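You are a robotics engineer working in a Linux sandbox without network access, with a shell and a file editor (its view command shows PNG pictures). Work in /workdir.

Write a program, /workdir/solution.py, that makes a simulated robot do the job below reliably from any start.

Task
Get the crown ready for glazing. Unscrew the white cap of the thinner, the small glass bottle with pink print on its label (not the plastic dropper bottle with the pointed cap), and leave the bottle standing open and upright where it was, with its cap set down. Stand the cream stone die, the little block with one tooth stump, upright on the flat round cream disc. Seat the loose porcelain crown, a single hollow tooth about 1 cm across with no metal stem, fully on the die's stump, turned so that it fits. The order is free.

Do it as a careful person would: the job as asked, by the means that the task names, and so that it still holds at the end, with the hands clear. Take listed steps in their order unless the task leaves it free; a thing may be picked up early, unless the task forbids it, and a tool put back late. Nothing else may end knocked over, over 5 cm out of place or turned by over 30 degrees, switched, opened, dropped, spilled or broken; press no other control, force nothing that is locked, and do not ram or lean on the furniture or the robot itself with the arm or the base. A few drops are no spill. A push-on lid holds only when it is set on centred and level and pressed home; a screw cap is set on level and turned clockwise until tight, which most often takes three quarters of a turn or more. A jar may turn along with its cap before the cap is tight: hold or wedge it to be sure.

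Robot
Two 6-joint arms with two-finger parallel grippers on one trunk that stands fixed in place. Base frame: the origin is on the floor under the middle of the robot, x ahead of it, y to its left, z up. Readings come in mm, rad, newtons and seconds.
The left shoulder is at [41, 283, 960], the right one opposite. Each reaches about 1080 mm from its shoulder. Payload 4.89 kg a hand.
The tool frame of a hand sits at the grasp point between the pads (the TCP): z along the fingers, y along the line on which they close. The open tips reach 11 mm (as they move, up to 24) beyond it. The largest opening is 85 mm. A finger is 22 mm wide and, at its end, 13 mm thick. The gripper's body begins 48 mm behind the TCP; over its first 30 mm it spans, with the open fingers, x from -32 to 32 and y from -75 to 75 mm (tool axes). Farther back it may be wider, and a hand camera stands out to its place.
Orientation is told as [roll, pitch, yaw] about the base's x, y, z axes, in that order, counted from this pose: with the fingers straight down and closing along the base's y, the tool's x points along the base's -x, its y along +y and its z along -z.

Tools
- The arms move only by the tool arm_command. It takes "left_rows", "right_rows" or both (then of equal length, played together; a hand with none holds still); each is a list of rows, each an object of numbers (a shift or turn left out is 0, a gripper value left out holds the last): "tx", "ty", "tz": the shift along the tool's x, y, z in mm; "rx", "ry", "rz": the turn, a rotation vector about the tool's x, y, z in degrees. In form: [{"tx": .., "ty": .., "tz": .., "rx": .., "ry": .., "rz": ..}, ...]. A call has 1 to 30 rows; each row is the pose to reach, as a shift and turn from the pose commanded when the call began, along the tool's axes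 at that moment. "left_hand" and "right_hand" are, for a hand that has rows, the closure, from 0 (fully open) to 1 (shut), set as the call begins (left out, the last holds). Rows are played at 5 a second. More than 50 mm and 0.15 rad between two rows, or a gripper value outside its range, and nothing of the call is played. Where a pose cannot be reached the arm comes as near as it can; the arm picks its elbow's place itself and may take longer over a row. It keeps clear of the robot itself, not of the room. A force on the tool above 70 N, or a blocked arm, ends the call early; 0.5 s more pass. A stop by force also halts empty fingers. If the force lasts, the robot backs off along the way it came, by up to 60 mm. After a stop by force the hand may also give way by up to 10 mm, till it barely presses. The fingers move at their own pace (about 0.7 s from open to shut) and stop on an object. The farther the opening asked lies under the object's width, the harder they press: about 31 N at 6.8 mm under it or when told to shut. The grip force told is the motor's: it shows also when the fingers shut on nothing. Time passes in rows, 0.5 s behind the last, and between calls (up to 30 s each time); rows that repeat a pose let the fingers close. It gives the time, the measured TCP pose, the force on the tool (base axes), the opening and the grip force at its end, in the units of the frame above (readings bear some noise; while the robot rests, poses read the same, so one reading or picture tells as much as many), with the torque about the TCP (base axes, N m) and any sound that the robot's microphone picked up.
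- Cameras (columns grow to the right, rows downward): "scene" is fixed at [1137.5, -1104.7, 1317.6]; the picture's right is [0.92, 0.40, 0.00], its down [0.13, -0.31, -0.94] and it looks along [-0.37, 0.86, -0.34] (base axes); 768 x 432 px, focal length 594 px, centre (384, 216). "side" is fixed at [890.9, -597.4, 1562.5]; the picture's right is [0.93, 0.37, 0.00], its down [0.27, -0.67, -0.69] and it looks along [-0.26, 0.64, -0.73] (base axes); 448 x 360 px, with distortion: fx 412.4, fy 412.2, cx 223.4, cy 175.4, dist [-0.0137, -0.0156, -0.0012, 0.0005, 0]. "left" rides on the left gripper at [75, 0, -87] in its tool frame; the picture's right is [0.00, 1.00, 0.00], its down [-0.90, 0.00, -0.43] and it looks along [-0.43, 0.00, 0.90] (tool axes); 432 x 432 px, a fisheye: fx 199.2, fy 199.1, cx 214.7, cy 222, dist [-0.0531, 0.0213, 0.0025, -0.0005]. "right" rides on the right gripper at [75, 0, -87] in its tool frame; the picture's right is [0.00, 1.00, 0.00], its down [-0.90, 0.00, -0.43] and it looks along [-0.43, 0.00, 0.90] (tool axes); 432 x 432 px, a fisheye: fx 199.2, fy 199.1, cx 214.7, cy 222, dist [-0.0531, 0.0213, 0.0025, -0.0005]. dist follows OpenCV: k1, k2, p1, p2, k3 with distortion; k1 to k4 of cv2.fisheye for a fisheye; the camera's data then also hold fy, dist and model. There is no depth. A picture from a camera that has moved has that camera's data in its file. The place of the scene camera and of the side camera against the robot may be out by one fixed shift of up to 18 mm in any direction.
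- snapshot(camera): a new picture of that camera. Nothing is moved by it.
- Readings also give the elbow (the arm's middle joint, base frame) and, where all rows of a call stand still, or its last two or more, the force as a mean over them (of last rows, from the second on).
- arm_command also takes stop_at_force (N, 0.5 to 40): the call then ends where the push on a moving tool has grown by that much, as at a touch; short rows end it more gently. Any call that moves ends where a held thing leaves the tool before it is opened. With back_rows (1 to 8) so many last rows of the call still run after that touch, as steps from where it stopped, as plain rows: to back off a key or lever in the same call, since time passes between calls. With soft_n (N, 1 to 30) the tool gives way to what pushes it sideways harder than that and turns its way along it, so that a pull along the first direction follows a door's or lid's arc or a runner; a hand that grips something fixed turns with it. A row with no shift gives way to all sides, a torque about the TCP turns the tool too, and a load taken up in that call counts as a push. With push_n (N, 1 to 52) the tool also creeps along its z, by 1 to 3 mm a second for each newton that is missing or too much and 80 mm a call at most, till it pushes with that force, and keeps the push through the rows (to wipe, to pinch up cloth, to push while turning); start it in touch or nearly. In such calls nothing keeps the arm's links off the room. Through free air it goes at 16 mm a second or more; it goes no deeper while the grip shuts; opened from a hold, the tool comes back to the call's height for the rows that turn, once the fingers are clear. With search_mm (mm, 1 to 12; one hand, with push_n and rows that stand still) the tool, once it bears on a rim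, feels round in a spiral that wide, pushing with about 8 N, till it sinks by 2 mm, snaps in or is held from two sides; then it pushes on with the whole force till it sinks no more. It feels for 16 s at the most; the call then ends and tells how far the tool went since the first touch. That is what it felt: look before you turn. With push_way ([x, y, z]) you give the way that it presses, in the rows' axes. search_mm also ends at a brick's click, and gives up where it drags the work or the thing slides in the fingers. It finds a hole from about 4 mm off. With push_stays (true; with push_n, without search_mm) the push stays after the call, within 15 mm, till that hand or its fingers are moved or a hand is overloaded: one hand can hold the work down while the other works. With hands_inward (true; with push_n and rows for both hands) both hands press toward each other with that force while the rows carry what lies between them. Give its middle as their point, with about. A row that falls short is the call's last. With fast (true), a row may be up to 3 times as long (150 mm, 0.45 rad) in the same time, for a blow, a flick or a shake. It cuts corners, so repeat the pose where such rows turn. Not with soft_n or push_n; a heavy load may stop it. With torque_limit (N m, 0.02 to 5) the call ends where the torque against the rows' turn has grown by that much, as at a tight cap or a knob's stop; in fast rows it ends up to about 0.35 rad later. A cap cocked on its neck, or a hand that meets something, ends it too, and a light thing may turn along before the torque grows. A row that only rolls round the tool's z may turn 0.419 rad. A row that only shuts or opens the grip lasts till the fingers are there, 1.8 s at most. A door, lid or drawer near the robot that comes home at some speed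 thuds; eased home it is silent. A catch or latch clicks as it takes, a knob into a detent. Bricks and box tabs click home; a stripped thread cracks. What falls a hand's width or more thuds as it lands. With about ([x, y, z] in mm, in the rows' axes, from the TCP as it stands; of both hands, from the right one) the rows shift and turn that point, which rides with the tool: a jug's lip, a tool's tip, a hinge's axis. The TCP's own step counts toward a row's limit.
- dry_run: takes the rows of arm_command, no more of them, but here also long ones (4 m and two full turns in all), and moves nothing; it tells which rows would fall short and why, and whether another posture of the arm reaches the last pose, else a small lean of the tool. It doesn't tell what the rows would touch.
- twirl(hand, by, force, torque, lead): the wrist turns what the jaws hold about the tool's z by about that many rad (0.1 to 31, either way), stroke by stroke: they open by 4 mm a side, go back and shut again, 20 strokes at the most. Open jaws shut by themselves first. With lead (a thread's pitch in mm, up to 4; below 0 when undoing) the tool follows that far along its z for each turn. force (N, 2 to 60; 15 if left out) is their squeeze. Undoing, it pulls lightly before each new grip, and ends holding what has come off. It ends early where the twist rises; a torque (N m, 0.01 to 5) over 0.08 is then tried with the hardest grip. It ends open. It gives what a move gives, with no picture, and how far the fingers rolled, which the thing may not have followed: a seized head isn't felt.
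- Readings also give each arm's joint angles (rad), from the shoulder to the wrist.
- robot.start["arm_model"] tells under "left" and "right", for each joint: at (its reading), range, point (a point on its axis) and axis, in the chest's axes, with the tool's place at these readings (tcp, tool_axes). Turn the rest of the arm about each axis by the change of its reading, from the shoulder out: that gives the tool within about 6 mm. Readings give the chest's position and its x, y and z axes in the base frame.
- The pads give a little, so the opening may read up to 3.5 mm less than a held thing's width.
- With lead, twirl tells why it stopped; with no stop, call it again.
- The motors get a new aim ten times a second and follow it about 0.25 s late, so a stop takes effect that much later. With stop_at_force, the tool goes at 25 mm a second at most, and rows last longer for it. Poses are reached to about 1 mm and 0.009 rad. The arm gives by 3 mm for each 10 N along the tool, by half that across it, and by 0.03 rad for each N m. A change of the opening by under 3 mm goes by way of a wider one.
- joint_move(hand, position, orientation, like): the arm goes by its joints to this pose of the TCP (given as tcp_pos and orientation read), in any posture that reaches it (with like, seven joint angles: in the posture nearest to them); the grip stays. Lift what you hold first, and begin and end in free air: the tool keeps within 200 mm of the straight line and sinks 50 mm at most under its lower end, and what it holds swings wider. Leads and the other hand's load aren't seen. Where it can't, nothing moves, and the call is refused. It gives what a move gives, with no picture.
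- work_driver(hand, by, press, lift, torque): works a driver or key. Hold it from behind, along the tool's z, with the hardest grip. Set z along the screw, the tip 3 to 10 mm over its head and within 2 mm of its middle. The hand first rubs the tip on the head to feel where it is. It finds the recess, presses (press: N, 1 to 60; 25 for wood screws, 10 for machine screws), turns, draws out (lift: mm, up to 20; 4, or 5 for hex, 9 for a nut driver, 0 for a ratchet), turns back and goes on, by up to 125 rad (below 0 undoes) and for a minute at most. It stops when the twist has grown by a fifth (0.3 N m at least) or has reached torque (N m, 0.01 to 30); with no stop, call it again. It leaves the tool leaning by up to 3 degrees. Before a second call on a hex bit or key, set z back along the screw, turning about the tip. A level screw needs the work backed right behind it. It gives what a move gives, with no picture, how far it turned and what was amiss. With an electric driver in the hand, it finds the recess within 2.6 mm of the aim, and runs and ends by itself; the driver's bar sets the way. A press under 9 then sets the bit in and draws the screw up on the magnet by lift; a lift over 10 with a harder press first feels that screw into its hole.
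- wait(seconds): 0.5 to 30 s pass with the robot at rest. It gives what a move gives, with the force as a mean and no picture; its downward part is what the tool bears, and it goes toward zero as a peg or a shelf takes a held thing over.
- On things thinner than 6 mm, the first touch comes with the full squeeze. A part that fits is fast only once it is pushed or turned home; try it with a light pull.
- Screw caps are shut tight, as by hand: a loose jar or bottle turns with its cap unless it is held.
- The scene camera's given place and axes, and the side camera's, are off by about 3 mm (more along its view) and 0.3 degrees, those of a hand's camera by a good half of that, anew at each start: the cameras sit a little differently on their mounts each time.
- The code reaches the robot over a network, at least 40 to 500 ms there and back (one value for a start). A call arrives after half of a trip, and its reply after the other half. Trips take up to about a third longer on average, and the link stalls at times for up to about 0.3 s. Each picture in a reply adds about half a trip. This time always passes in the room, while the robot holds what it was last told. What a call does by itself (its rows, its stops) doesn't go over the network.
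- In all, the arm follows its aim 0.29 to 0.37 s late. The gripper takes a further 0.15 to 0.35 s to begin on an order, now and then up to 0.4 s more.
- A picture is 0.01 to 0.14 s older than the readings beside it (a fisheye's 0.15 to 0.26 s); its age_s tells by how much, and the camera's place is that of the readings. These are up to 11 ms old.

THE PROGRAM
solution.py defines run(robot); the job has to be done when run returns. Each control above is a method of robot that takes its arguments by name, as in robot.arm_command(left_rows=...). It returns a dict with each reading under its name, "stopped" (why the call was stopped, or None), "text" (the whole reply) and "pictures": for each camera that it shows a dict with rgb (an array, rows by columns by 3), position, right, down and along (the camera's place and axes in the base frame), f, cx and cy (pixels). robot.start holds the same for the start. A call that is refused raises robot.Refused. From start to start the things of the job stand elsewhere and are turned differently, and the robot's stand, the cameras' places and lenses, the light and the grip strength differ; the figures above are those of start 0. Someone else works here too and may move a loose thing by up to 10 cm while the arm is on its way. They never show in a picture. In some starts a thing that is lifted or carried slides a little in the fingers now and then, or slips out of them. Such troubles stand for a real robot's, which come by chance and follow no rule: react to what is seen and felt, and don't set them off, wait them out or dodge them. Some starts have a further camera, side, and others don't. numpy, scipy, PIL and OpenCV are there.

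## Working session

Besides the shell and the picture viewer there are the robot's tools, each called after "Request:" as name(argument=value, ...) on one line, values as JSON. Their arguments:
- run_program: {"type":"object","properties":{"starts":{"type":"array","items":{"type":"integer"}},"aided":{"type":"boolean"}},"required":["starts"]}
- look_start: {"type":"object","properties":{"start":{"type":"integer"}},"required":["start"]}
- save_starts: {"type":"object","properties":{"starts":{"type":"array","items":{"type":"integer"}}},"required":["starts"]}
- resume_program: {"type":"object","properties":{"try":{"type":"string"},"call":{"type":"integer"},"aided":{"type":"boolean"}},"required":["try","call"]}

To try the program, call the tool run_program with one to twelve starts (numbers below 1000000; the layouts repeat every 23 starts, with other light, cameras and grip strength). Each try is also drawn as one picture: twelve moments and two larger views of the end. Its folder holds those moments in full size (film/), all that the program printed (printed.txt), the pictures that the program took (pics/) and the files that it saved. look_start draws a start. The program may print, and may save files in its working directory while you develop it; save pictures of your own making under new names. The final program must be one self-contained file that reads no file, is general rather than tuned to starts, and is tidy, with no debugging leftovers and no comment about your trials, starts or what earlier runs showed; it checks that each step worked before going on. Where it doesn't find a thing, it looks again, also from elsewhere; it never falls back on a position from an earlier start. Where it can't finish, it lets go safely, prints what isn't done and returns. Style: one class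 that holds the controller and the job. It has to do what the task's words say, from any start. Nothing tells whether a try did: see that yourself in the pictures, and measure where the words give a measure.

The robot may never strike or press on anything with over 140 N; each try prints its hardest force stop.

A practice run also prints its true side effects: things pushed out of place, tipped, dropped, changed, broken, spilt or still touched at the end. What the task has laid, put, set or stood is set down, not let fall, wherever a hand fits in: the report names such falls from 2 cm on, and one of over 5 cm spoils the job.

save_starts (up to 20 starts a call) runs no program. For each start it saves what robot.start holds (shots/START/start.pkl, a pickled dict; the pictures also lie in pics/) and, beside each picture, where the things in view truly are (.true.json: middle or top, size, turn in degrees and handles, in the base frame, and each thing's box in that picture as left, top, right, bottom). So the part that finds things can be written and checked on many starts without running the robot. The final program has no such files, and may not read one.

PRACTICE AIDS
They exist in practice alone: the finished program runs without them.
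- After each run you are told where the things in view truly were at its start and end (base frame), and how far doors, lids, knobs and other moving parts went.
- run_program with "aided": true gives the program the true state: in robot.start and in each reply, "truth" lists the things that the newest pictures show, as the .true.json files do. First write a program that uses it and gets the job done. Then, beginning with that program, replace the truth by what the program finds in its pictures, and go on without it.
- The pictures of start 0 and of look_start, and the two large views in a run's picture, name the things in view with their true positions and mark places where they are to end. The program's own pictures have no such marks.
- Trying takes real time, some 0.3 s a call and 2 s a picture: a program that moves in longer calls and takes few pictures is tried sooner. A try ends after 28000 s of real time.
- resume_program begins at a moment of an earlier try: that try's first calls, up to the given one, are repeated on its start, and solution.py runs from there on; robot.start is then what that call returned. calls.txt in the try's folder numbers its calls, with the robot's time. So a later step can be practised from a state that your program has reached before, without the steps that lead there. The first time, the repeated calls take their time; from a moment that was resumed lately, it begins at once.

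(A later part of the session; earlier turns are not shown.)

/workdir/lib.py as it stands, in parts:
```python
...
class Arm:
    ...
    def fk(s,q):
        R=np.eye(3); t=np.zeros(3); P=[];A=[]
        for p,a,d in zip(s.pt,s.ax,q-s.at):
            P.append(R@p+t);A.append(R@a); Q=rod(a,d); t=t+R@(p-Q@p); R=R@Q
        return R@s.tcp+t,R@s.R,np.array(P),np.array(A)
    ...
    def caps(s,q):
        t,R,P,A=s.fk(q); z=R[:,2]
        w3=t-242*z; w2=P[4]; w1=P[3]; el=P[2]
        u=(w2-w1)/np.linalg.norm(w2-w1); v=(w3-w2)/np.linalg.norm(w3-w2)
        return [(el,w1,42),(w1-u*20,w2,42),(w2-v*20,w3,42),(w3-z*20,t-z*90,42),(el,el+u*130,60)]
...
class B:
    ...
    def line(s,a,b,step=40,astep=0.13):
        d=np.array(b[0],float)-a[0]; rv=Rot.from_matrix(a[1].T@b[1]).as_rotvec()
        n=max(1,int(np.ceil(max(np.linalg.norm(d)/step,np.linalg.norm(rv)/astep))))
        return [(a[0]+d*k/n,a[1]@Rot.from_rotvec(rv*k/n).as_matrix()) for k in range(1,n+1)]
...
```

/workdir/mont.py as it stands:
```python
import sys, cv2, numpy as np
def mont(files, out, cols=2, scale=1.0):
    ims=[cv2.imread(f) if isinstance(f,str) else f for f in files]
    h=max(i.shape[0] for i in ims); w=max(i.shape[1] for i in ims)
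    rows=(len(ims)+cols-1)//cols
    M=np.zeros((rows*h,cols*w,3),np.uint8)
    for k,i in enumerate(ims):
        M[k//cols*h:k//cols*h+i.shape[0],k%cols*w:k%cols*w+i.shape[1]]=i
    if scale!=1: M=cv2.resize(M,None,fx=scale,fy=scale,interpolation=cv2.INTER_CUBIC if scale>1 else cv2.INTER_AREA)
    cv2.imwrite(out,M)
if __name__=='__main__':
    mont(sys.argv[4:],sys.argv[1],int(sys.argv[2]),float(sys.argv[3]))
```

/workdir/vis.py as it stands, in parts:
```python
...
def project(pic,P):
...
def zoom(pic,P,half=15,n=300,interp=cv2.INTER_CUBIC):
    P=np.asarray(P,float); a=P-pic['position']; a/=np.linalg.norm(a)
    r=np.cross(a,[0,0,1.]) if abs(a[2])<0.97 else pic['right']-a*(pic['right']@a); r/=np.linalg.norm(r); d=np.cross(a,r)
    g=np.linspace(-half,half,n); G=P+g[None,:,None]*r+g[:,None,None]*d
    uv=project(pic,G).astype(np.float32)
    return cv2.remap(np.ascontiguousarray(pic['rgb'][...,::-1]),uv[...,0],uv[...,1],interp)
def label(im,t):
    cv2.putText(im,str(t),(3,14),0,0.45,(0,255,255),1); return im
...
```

View /workdir/v/a.png

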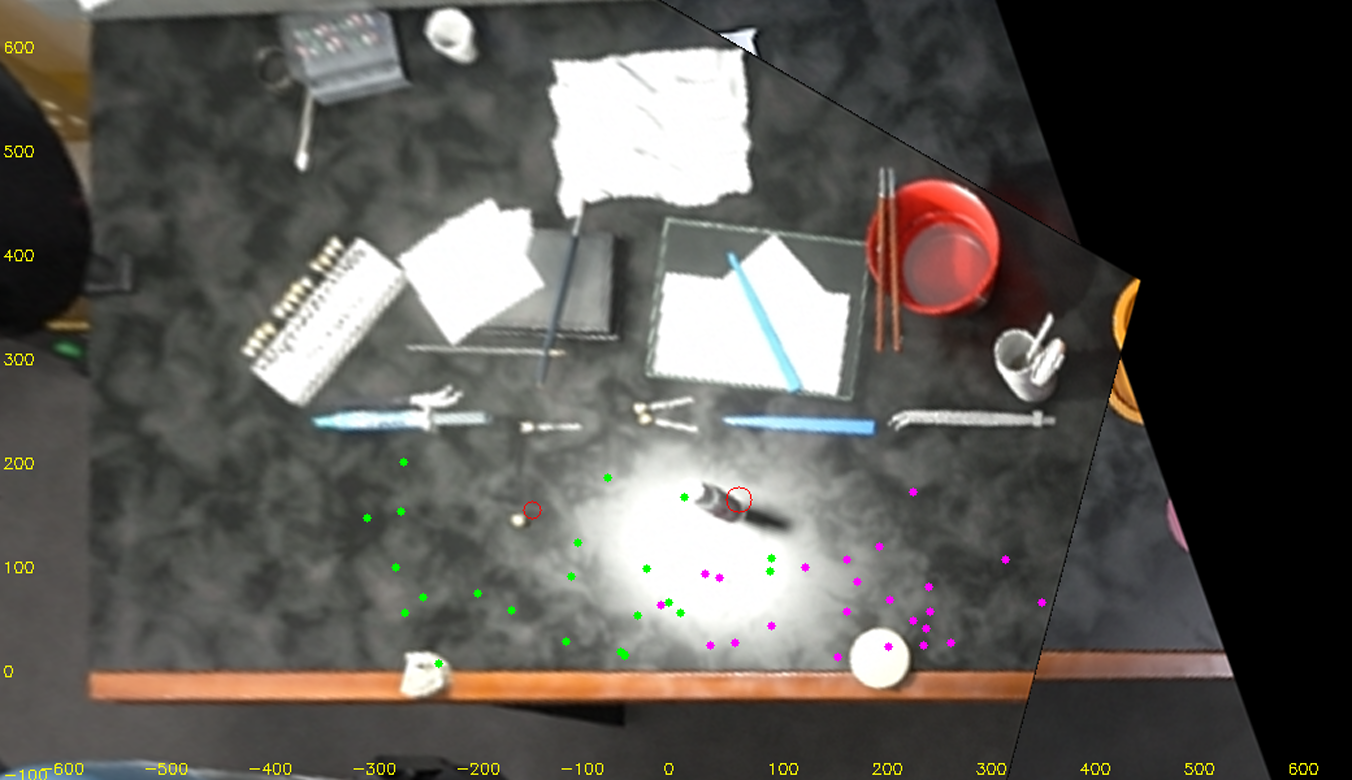

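```bash
cd /workdir; cat > bench.py <<'E'
from vis import *
import json,time
def wood(rgb):
    hsv=cv2.cvtColor(cv2.GaussianBlur(rgb,(3,3),0),cv2.COLOR_RGB2HSV).astype(int)
    return (hsv[...,0]>=5)&(hsv[...,0]<=19)&(hsv[...,1]>110)&(hsv[...,2]>60)
ims=[]
for i in (0,1,2,3,9,12,16,19,20,27,31,38):
    s=pickle.load(open(f'shots/{i}/start.pkl','rb'))
    for c in ('left','right'):
        im=s['pictures'][c]['rgb'].copy(); m=wood(im); im[m]=(0,255,0); ims.append(label(cv2.resize(im[...,::-1],(216,216),interpolation=cv2.INTER_AREA),i))
mont(ims,'v/a.png',8)
E
python3 bench.py
cat >> vis.py <<'E'
def draw(pic,im,P,col=(0,255,0),s=1):
    for u,v in project(pic,P): cv2.circle(im,(int(round((u+.5)*s-.5)),int(round((v+.5)*s-.5))),1,col,-1)
E
python3 - <<'E'
from vis import *
exec(open('lib.py').read())
st=pickle.load(open('shots/0/start.pkl','rb')); A=Arm(st,'right')
L=pickle.load(open('runs/003_start0/log.pkl','rb')); out=[]
for l in L[-2:]:
    q=np.array(l['read']['right_joint angles'])[A.J]; t,R,P,Ax=A.fk(q); w3=t-242*R[:,2]
    im=cv2.convertScaleAbs(zoom(l['pic'],w3,200,600),alpha=1.6); pic=l['pic']
    a=w3-pic['position']; D=np.linalg.norm(a); a/=D; r=np.cross(a,[0,0,1.]); r/=np.linalg.norm(r); d=np.cross(a,r)
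    def px(X):
        X=X-pic['position']; X=X*D/(X@a); return (int(300+1.5*X@r),int(300+1.5*X@d))
    for p,q_,rad in A.caps(q)[:4]:
        cv2.line(im,px(p),px(q_),(0,255,0)); cv2.circle(im,px(p),int(rad*1.5),(0,255,0)); cv2.circle(im,px(q_),int(rad*1.5),(0,255,0))
    out.append(im)
mont(out,'v/b.png',2,0.8)
E
```

```text
(no output)
```

View /workdir/v/a.png

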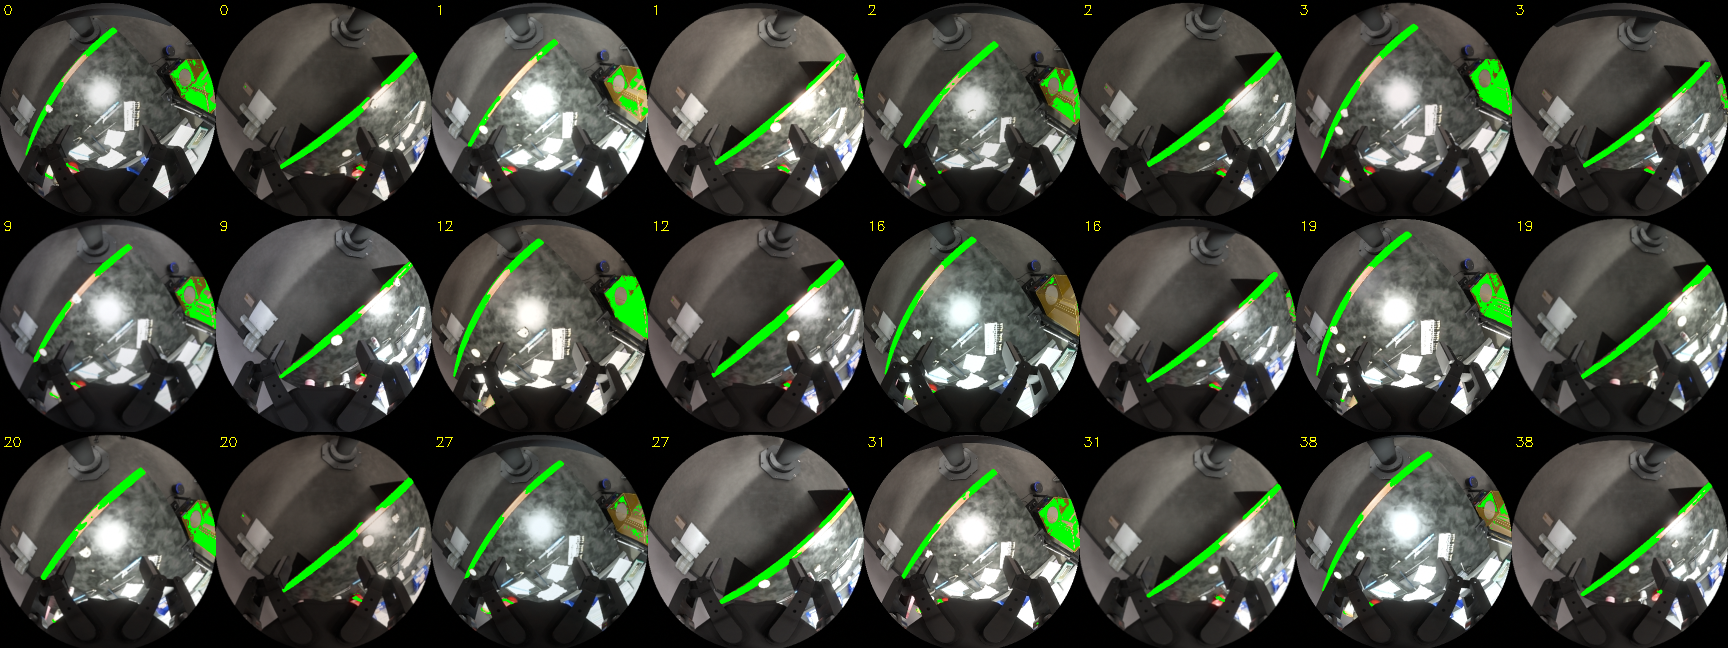

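View /workdir/v/b.png

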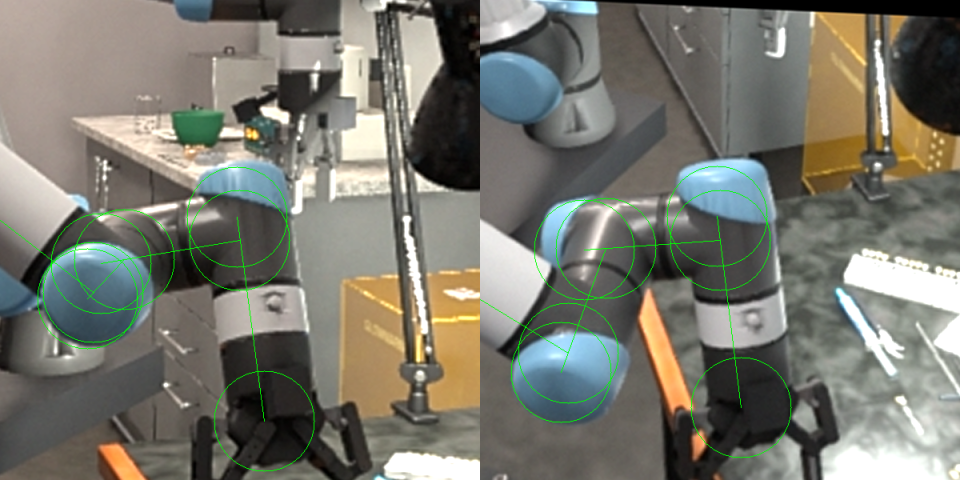

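```bash
cd /workdir; ls; cat lib.py; cat e5.py; cat vis.py; cat bench.py
```

```text
bench.py
c005.npy
cal1.py
e1.py
e2.py
e3.py
e4.py
e5.py
kin1.py
lampfit.py
lib.py
mont.py
mosaic.py
pics
runs
shots
solution.py
start0
v
vis.py
import numpy as np, cv2, pickle, time
from scipy.spatial.transform import Rotation as Rot
R0=np.diag([-1.,1.,-1.])
def RZ(d): return Rot.from_euler('z',d,degrees=True).as_matrix()
def RY(d): return Rot.from_euler('y',d,degrees=True).as_matrix()
def RX(d): return Rot.from_euler('x',d,degrees=True).as_matrix()
def ori(yaw,tilt=0,roll=0):
    # tilt>0: fingers point ahead (along yaw), camera lower
    return RZ(yaw)@RY(-tilt)@RX(roll)@R0
def rpy(R): return Rot.from_matrix(R@R0.T).as_euler('xyz').tolist()
CAM=np.array([75.,0,-87])
def rod(a,t):
    K=np.array([[0,-a[2],a[1]],[a[2],0,-a[0]],[-a[1],a[0],0]]); return np.eye(3)+np.sin(t)*K+(1-np.cos(t))*K@K
class Arm:
    J=[0,1,3,4,5,6]
    def __init__(s,start,h):
        m=start['arm_model'][h]; o=np.array(start['chest position'])
        s.at=np.array(m['at'])[s.J]; s.rng=np.array(m['range'])[s.J]; s.pt=np.array(m['point'])[s.J]+o
        s.ax=np.array(m['axis'])[s.J]; s.ax/=np.linalg.norm(s.ax,axis=1)[:,None]
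        s.tcp=np.array(m['tcp'])+o; s.R=Rot.from_matrix(np.array(m['tool_axes']).T).as_matrix()
    def fk(s,q):
        R=np.eye(3); t=np.zeros(3); P=[];A=[]
        for p,a,d in zip(s.pt,s.ax,q-s.at):
            P.append(R@p+t);A.append(R@a); Q=rod(a,d); t=t+R@(p-Q@p); R=R@Q
        return R@s.tcp+t,R@s.R,np.array(P),np.array(A)
    def ik(s,p,R,q,it=60):
        q=q.copy()
        for _ in range(it):
            t,Rt,P,A=s.fk(q); e=np.r_[p-t,200*Rot.from_matrix(R@Rt.T).as_rotvec()]
            if np.linalg.norm(e)<0.1: break
            Jm=np.vstack([np.cross(A,t-P).T,200*A.T])
            dq=np.linalg.solve(Jm.T@Jm+9*np.eye(6),Jm.T@e); dq*=min(1,0.3/max(abs(dq).max(),1e-9))
            q=np.clip(q+dq,s.rng[:,0],s.rng[:,1])
        return q,np.linalg.norm(e)
    def caps(s,q):
        t,R,P,A=s.fk(q); z=R[:,2]
        w3=t-242*z; w2=P[4]; w1=P[3]; el=P[2]
        u=(w2-w1)/np.linalg.norm(w2-w1); v=(w3-w2)/np.linalg.norm(w3-w2)
        return [(el,w1,42),(w1-u*20,w2,42),(w2-v*20,w3,42),(w3-z*20,t-z*90,42),(el,el+u*130,60)]
def lampclear(caps,off=np.zeros(3)):
    n=np.array([.326,.395,-1.]);n/=np.linalg.norm(n);a=np.cross(n,[0,1,0]);a/=np.linalg.norm(a);b=np.cross(n,a)
    t=np.linspace(0,2*np.pi,36)[:,None]; c=np.array([688,173,1178.])
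    pts=np.vstack([c-n*d+r*(np.cos(t)*a+np.sin(t)*b) for d,r in((0,90),(0,45),(35,72),(70,52),(105,33),(160,30))]+[np.linspace([655,229,1273],[503,507,1281],20),np.linspace([552,519,800],[503,507,1281],30)])+off
    best=1e9
    for p,q,r in caps:
        d=q-p; k=np.clip((pts-p)@d/(d@d),0,1); best=min(best,np.linalg.norm(pts-p-k[:,None]*d,axis=1).min()-r)
    return best
class Short(Exception): pass
class B:
    dry=0
    def __init__(s,robot):
        s.r=robot; s.last=robot.start; s.truth={}; s.n=0; s.log=[]; s.take(robot.start)
        s.cmd={h:s.pose(h) for h in('left','right')}
    def take(s,rep):
        s.last=dict(s.last); s.last.update(rep)
        for t in rep.get('truth',[]) or []:
            if isinstance(t,dict): s.truth[t['name']]=t
        return rep
    def pose(s,h):
        return np.array(s.last[h+'_tcp_pos'],float), Rot.from_euler('xyz',s.last[h+'_orientation']).as_matrix()@R0
    def row(s,h,p,R):
        p0,Rc=s.cmd[h]
        return dict(zip(('tx','ty','tz','rx','ry','rz'),map(float,np.r_[Rc.T@(np.array(p,float)-p0),np.degrees(Rot.from_matrix(Rc.T@R).as_rotvec())])))
    def play(s,h,poses,grip=None,**kw):
        for i in range(0,len(poses),30):
            a={h+'_rows':[s.row(h,*x) for x in poses[i:i+30]]}
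            if s.dry and len(poses)>2:
                d=s.r.dry_run(**a)
                if 'every row is in reach' not in d['text']: print('DRY',d['text'][:600])
            a.update(kw)
            if grip is not None: a[h+'_hand']=grip
            rep=s.take(s.r.arm_command(**a))
            s.cmd[h]=poses[i:i+30][-1]
            if rep['stopped'] or 'push_n' in kw or 'soft_n' in kw: s.cmd[h]=s.pose(h); print(rep['text'].split('time_s')[0][:400],rep['stopped']); break
        p,R=poses[-1]; q,Rq=s.pose(h)
        print('move',h,np.round(p,1),'err',np.round(q-p,1),np.round(Rot.from_matrix(Rq@R.T).as_rotvec(),3),'F',rep[h+'_wrist_force'],'w',rep[h+'_grip_width'],rep['stopped'] or '')
        if not rep['stopped'] and 'push_n' not in kw and (np.linalg.norm(q-p)>6 or np.linalg.norm(Rot.from_matrix(Rq@R.T).as_rotvec())>0.04):
            print('SHORT',rep['text']); s.cmd[h]=s.pose(h); raise Short()
        return rep
    def line(s,a,b,step=40,astep=0.13):
        d=np.array(b[0],float)-a[0]; rv=Rot.from_matrix(a[1].T@b[1]).as_rotvec()
        n=max(1,int(np.ceil(max(np.linalg.norm(d)/step,np.linalg.norm(rv)/astep))))
        return [(a[0]+d*k/n,a[1]@Rot.from_rotvec(rv*k/n).as_matrix()) for k in range(1,n+1)]
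    def move(s,h,p,R=None,grip=None,step=40,astep=0.13,hold=0,**kw):
        if R is None: R=s.cmd[h][1]
        P=s.line(s.cmd[h],(p,R),step,astep)
        return s.play(h,P+[P[-1]]*hold,grip,**kw)
    def path(s,h,ways,grip=None,step=40,astep=0.13,hold=0,**kw):
        P=[s.cmd[h]]
        for w in ways: P+=s.line(P[-1],w,step,astep)
        return s.play(h,P[1:]+[P[-1]]*hold,grip,**kw)
    def grip(s,h,v,n=1):
        rep=s.take(s.r.arm_command(**{h+'_rows':[{}]*n,h+'_hand':v}))
        print('grip',h,v,rep[h+'_grip_width'],rep[h+'_grip_force'],rep[h+'_wrist_force'],rep['stopped'])
        return rep
    def snap(s,c,tag=''):
        rep=s.take(s.r.snapshot(camera=c))
        pic=rep['pictures'][c]
        s.log.append(dict(tag=tag,cam=c,pic=pic,read={k:v for k,v in s.last.items() if k not in('pictures','arm_model')}))
        return pic
    def save(s): pickle.dump(s.log,open('log.pkl','wb'))
    def campose(s,target,yaw,tilt,dist,elev):
        # camera at dist from target, seen at elevation elev, from direction -yaw
        R=ori(yaw,tilt)
        c=np.array(target,float)+dist*(RZ(yaw)@np.array([-np.cos(np.radians(elev)),0,np.sin(np.radians(elev))]))
        return c-R@CAM,R
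def run(robot):
    b=B(robot); h='right'; b.dry=0
    def lid():
        return [(t['name'],t['centre'],t['yaw'],t['tilt']) for t in b.last['truth'] if t['name'] in('lid','thinner bottle')]
    try:
        b.move('left',[400,250,1020],ori(0))
        b.path(h,[([560,-200,920],ori(0)),([720,-120,900],ori(30))])
        b.snap(h,'over')
        key='thinner bottle'
        t=np.array(b.truth[key]['centre'])
        R=ori(-95,50); g=np.array([t[0],t[1],778]); p=g-R[:,2]*16
        b.path('left',[([450,230,880],ori(-30,30)),([650,220,850],ori(-70,50)),(p-R[:,2]*70,R)],grip=0.45)
        b.move('left',p,R,step=10,stop_at_force=6)
        b.grip('left',1,5)
        b.move('left',p-[0,0,2.0],R,hold=3)
        def at(yaw,z,tilt=12):
            R=ori(yaw,tilt); return np.array([t[0],t[1],z])-R[:,2]*24,R
        z=815.5
        b.move(h,*at(50,860),grip=1-29/85)
        b.snap(h,'top')
        b.move(h,*at(50,z),step=8,stop_at_force=6)
        for k in range(14):
            b.grip(h,1,3)
            b.play(h,[at(50+7*j,z+0.05*j) for j in range(1,4)])
            print('  T',b.last['right_ft_torque'],b.last['left_ft_torque'],b.last['right_wrist_force'])
            b.play(h,[at(50+7*j,z+0.05*j) for j in range(4,11)])
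            print('  T',b.last['right_ft_torque'],b.last['left_ft_torque'],b.last['right_wrist_force'])
            rep=b.play(h,[at(120,z+0.5+j) for j in (1.5,3,4,4,4,4,4)])
            print('  pull',b.last['right_wrist_force'],b.last['left_wrist_force'],b.last['right_tcp_pos'],b.last['right_grip_width'])
            b.snap('left','s%d'%k); print(k,lid())
            if abs(b.last['right_wrist_force'][2])<1.5: break
            b.play(h,[at(120,z+0.5)])
            b.grip(h,1-28/85,2)
            z+=0.4
            b.play(h,[at(120-7*j,z) for j in range(1,11)])
        b.move(h,*at(120,z+25),step=5,stop_at_force=6)
        b.snap('left','off');b.snap(h,'off');print(lid())
        b.move(h,*at(60,850))
        R=ori(45,12); c=np.array([790,-70,850.])
        b.move(h,c-R[:,2]*24,R); c[2]=772
        b.move(h,c-R[:,2]*24,R); c[2]=755
        b.move(h,c-R[:,2]*24,R,step=1.5,stop_at_force=3)
        b.snap(h,'down'); b.grip(h,1-30/85,2); c[2]=830
        b.move(h,c-R[:,2]*24,R)
        b.grip('left',0.45,2)
        R=b.cmd['left'][1]; b.move('left',b.cmd['left'][0]-R[:,2]*70)
        b.snap('left','off');b.snap(h,'off');b.snap('scene'); print(lid())
    except Short: pass
    finally:
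        b.save()
import numpy as np, cv2, pickle
from mont import mont
def project(pic,P):
    P=np.asarray(P,float); d=P-pic['position']
    x=d@pic['right']; y=d@pic['down']; z=d@pic['along']
    fy=pic.get('fy',pic['f'])
    if pic.get('model')=='fisheye':
        r=np.hypot(x,y); th=np.arctan2(r,z); k=pic['dist']; t2=th*th
        td=th*(1+t2*(k[0]+t2*(k[1]+t2*(k[2]+t2*k[3])))); s=td/np.maximum(r,1e-9)
        return np.stack([pic['cx']+pic['f']*x*s,pic['cy']+fy*y*s],-1)
    x=x/z;y=y/z
    if 'dist' in pic:
        k1,k2,p1,p2,k3=pic['dist']; r2=x*x+y*y; g=1+r2*(k1+r2*(k2+r2*k3))
        x,y=x*g+2*p1*x*y+p2*(r2+2*x*x),y*g+p1*(r2+2*y*y)+2*p2*x*y
    return np.stack([pic['cx']+pic['f']*x,pic['cy']+fy*y],-1)
def zoom(pic,P,half=15,n=300,interp=cv2.INTER_CUBIC):
    P=np.asarray(P,float); a=P-pic['position']; a/=np.linalg.norm(a)
    r=np.cross(a,[0,0,1.]) if abs(a[2])<0.97 else pic['right']-a*(pic['right']@a); r/=np.linalg.norm(r); d=np.cross(a,r)
    g=np.linspace(-half,half,n); G=P+g[None,:,None]*r+g[:,None,None]*d
    uv=project(pic,G).astype(np.float32)
    return cv2.remap(np.ascontiguousarray(pic['rgb'][...,::-1]),uv[...,0],uv[...,1],interp)
def label(im,t):
    cv2.putText(im,str(t),(3,14),0,0.45,(0,255,255),1); return im
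def ray(pic,uv):
    uv=np.asarray(uv,float); x=(uv[...,0]-pic['cx'])/pic['f']; y=(uv[...,1]-pic['cy'])/pic.get('fy',pic['f'])
    if pic.get('model')=='fisheye':
        td=np.hypot(x,y); th=td.copy(); k=pic['dist']
        for _ in range(8):
            t2=th*th; th=td/(1+t2*(k[0]+t2*(k[1]+t2*(k[2]+t2*k[3]))))
        s=np.sin(th)/np.maximum(td,1e-9); x,y,z=x*s,y*s,np.cos(th)
    else: z=np.ones_like(x)
    d=x[...,None]*pic['right']+y[...,None]*pic['down']+z[...,None]*pic['along']
    return d/np.linalg.norm(d,axis=-1,keepdims=True)
def zpt(pic,P,half,n,u,v):
    P=np.asarray(P,float); a=P-pic['position']; a/=np.linalg.norm(a)
    r=np.cross(a,[0,0,1.]) if abs(a[2])<0.97 else pic['right']-a*(pic['right']@a); r/=np.linalg.norm(r); d=np.cross(a,r)
    g=lambda k:-half+2*half*k/(n-1)
    X=P+g(u)*r+g(v)*d-pic['position']; return X/np.linalg.norm(X)
def tri(os,ds):
    A=sum(np.eye(3)-np.outer(d,d) for d in ds); b=sum((np.eye(3)-np.outer(d,d))@o for o,d in zip(os,ds))
    X=np.linalg.solve(A,b); return X,[np.linalg.norm(np.cross(X-o,d)) for o,d in zip(os,ds)]
def ortho(pic,c,yaw=0,half=15,n=300,interp=cv2.INTER_CUBIC):
    # image right = local +x, image up = local +y
    g=np.linspace(-half,half,n); a=np.radians(yaw); ex=np.array([np.cos(a),np.sin(a),0]); ey=np.array([-np.sin(a),np.cos(a),0])
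    G=np.asarray(c,float)+g[None,:,None]*ex-g[:,None,None]*ey
    uv=project(pic,G).astype(np.float32)
    return cv2.remap(np.ascontiguousarray(pic['rgb'][...,::-1]),uv[...,0],uv[...,1],interp)
def nz(im,p=99): return cv2.convertScaleAbs(im,alpha=240/np.percentile(im,p))
from scipy.spatial.transform import Rotation as Rot
def fix(pic,c):
    p=dict(pic); M=np.stack([pic['right'],pic['down'],pic['along']],1)
    p['position']=pic['position']+M@c[:3]; M=M@Rot.from_rotvec(c[3:6]).as_matrix()
    p['right'],p['down'],p['along']=M.T; return p
def draw(pic,im,P,col=(0,255,0),s=1):
    for u,v in project(pic,P): cv2.circle(im,(int(round((u+.5)*s-.5)),int(round((v+.5)*s-.5))),1,col,-1)
from vis import *
import json,time
def wood(rgb):
    hsv=cv2.cvtColor(cv2.GaussianBlur(rgb,(3,3),0),cv2.COLOR_RGB2HSV).astype(int)
    return (hsv[...,0]>=5)&(hsv[...,0]<=19)&(hsv[...,1]>110)&(hsv[...,2]>60)
ims=[]
for i in (0,1,2,3,9,12,16,19,20,27,31,38):
    s=pickle.load(open(f'shots/{i}/start.pkl','rb'))
    for c in ('left','right'):
        im=s['pictures'][c]['rgb'].copy(); m=wood(im); im[m]=(0,255,0); ims.append(label(cv2.resize(im[...,::-1],(216,216),interpolation=cv2.INTER_AREA),i))
mont(ims,'v/a.png',8)
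```

View /workdir/start0/pics/000_scene.png

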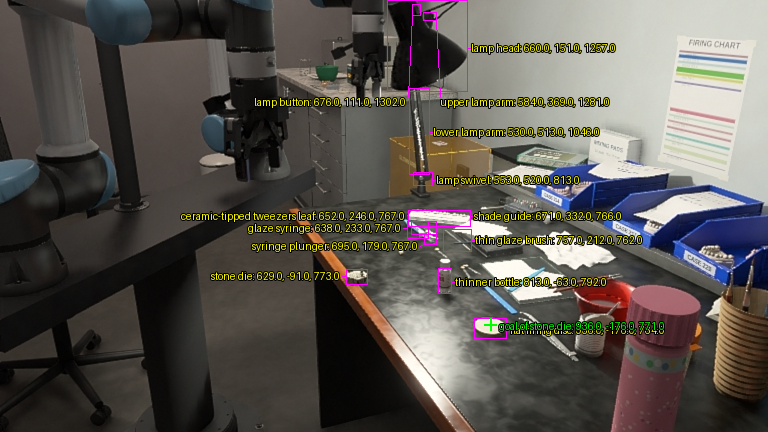

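```bash
cd /workdir; cat mont.py; python -c "
import json,glob
for i in range(23):
    t={}
    for f in glob.glob(f'shots/{i}/pics/*.true.json'):
        d=json.load(open(f))
        L=d if isinstance(d,list) else d.get('things',d)
        for x in L:
            t[x['name']]=x
    print(i,[(k[:5],t[k].get('centre'),t[k].get('yaw')) for k in ('stone die','flat firing disc','porcelain crown','thinner bottle') if k in t])
print(sorted(t))
"; ls runs runs/*|head -80
```

```text
import sys, cv2, numpy as np
def mont(files, out, cols=2, scale=1.0):
    ims=[cv2.imread(f) if isinstance(f,str) else f for f in files]
    h=max(i.shape[0] for i in ims); w=max(i.shape[1] for i in ims)
    rows=(len(ims)+cols-1)//cols
    M=np.zeros((rows*h,cols*w,3),np.uint8)
    for k,i in enumerate(ims):
        M[k//cols*h:k//cols*h+i.shape[0],k%cols*w:k%cols*w+i.shape[1]]=i
    if scale!=1: M=cv2.resize(M,None,fx=scale,fy=scale,interpolation=cv2.INTER_CUBIC if scale>1 else cv2.INTER_AREA)
    cv2.imwrite(out,M)
if __name__=='__main__':
    mont(sys.argv[4:],sys.argv[1],int(sys.argv[2]),float(sys.argv[3]))
0 [('stone', [629.0, -91.0, 773.0], -129.0), ('flat ', [936.0, -176.0, 764.0], -27.0), ('thinn', [813.0, -63.0, 792.0], -45.0)]
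1 [('stone', [579.0, 86.0, 773.0], -41.0), ('flat ', [784.0, -159.0, 764.0], 37.0), ('porce', [735.0, 71.0, 765.0], -45.0), ('thinn', [884.0, -64.0, 792.0], -45.0)]
2 [('stone', [646.0, 228.0, 773.0], -177.0), ('flat ', [909.0, -129.0, 764.0], -66.0), ('porce', [735.0, 141.0, 765.0], -45.0), ('thinn', [884.0, 7.0, 792.0], -45.0)]
3 [('stone', [700.0, -16.0, 773.0], -178.0), ('flat ', [820.0, -101.0, 764.0], 8.0), ('porce', [735.0, 141.0, 765.0], -45.0), ('thinn', [884.0, 7.0, 792.0], -45.0)]
4 [('stone', [777.0, 46.0, 773.0], -148.0), ('flat ', [859.0, -234.0, 764.0], 112.0), ('porce', [665.0, 142.0, 765.0], -45.0), ('thinn', [813.0, 7.0, 792.0], -45.0)]
5 [('stone', [774.0, 146.0, 773.0], 38.0), ('flat ', [918.0, -146.0, 764.0], -21.0), ('porce', [700.0, 177.0, 765.0], -45.0), ('thinn', [849.0, 42.0, 792.0], -45.0)]
6 [('stone', [786.0, -133.0, 773.0], -139.0), ('flat ', [810.0, -212.0, 764.0], 17.0), ('thinn', [813.0, -63.0, 792.0], -45.0)]
7 [('stone', [568.0, 190.0, 773.0], -116.0), ('flat ', [888.0, -173.0, 764.0], 35.0), ('porce', [700.0, 177.0, 765.0], -45.0), ('thinn', [849.0, 42.0, 792.0], -45.0)]
8 [('stone', [736.0, -73.0, 773.0], -28.0), ('flat ', [883.0, -154.0, 764.0], -52.0), ('porce', [735.0, 71.0, 765.0], -45.0), ('thinn', [884.0, -63.0, 792.0], -45.0)]
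9 [('stone', [533.0, -7.0, 773.0], -141.0), ('flat ', [850.0, -301.0, 764.0], 94.0), ('porce', [700.0, 35.0, 765.0], -45.0), ('thinn', [849.0, -99.0, 792.0], -45.0)]
10 [('stone', [766.0, -15.0, 773.0], 37.0), ('flat ', [920.0, -194.0, 764.0], -95.0), ('porce', [735.0, 141.0, 765.0], -45.0), ('thinn', [884.0, 7.0, 792.0], -45.0)]
11 [('stone', [583.0, 16.0, 773.0], 98.0), ('flat ', [953.0, -285.0, 764.0], -106.0), ('porce', [665.0, 71.0, 765.0], -45.0), ('thinn', [813.0, -63.0, 792.0], -45.0)]
12 [('stone', [610.0, 189.0, 773.0], -49.0), ('flat ', [747.0, -104.0, 764.0], 27.0), ('thinn', [813.0, -64.0, 792.0], -45.0)]
13 [('stone', [795.0, -125.0, 773.0], -77.0), ('flat ', [948.0, -339.0, 764.0], 58.0), ('porce', [665.0, 71.0, 765.0], -45.0), ('thinn', [813.0, -63.0, 792.0], -45.0)]
14 [('stone', [635.0, -7.0, 773.0], -32.0), ('flat ', [730.0, -107.0, 764.0], -14.0), ('porce', [700.0, 106.0, 765.0], -45.0), ('thinn', [849.0, -28.0, 792.0], -45.0)]
15 [('stone', [703.0, -48.0, 773.0], -31.0), ('flat ', [867.0, -270.0, 764.0], -47.0), ('porce', [665.0, 71.0, 765.0], -45.0), ('thinn', [813.0, -64.0, 792.0], -45.0)]
16 [('stone', [717.0, -2.0, 773.0], 45.0), ('flat ', [916.0, -178.0, 764.0], 30.0), ('porce', [735.0, 71.0, 765.0], -45.0), ('thinn', [884.0, -64.0, 792.0], -45.0)]
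17 [('stone', [569.0, 159.0, 773.0], 84.0), ('flat ', [912.0, -155.0, 764.0], 154.0), ('porce', [700.0, 106.0, 765.0], -45.0), ('thinn', [849.0, -28.0, 792.0], -45.0)]
18 [('stone', [661.0, -66.0, 773.0], -127.0), ('flat ', [812.0, -198.0, 764.0], -80.0), ('porce', [629.0, 106.0, 765.0], -45.0), ('thinn', [778.0, -28.0, 792.0], -45.0)]
19 [('stone', [666.0, -56.0, 773.0], 68.0), ('flat ', [775.0, -55.0, 764.0], 42.0), ('porce', [700.0, 106.0, 765.0], -45.0), ('thinn', [849.0, -28.0, 792.0], -45.0)]
20 [('stone', [643.0, 121.0, 773.0], -49.0), ('flat ', [759.0, -11.0, 764.0], 93.0), ('porce', [735.0, 142.0, 765.0], -45.0), ('thinn', [884.0, 7.0, 792.0], -45.0)]
21 [('stone', [745.0, 17.0, 773.0], 69.0), ('flat ', [844.0, -238.0, 764.0], 88.0), ('porce', [735.0, 71.0, 765.0], -45.0), ('thinn', [884.0, -64.0, 792.0], -45.0)]
22 [('stone', [584.0, 282.0, 773.0], 141.0), ('flat ', [875.0, -182.0, 764.0], -60.0), ('porce', [700.0, 177.0, 765.0], -45.0), ('thinn', [849.0, 42.0, 792.0], -45.0)]
['ceramic-tipped tweezers', 'ceramic-tipped tweezers leaf', 'flat firing disc', 'glaze syringe', 'lamp head', 'lower lamp arm', 'porcelain crown', 'shade guide', 'shade tab', 'stone die', 'syringe cap', 'syringe plunger', 'thin glaze brush', 'thinner bottle']
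runs:
003_start0
004_start14
005_start14
006_start14
007_start14
008_start14
009_start14

runs/003_start0:
calls.txt
film
film.png
log.pkl
pics
printed.txt
solution.py

runs/004_start14:
pics

runs/005_start14:
calls.txt
film
film.png
log.pkl
pics
printed.txt
solution.py

runs/006_start14:
calls.txt
film
film.png
log.pkl
pics
printed.txt
solution.py

runs/007_start14:
calls.txt
film
film.png
log.pkl
pics
printed.txt
solution.py

runs/008_start14:
calls.txt
film
film.png
log.pkl
pics
printed.txt
solution.py

runs/009_start14:
calls.txt
film
film.png
log.pkl
pics
printed.txt
solution.py
```

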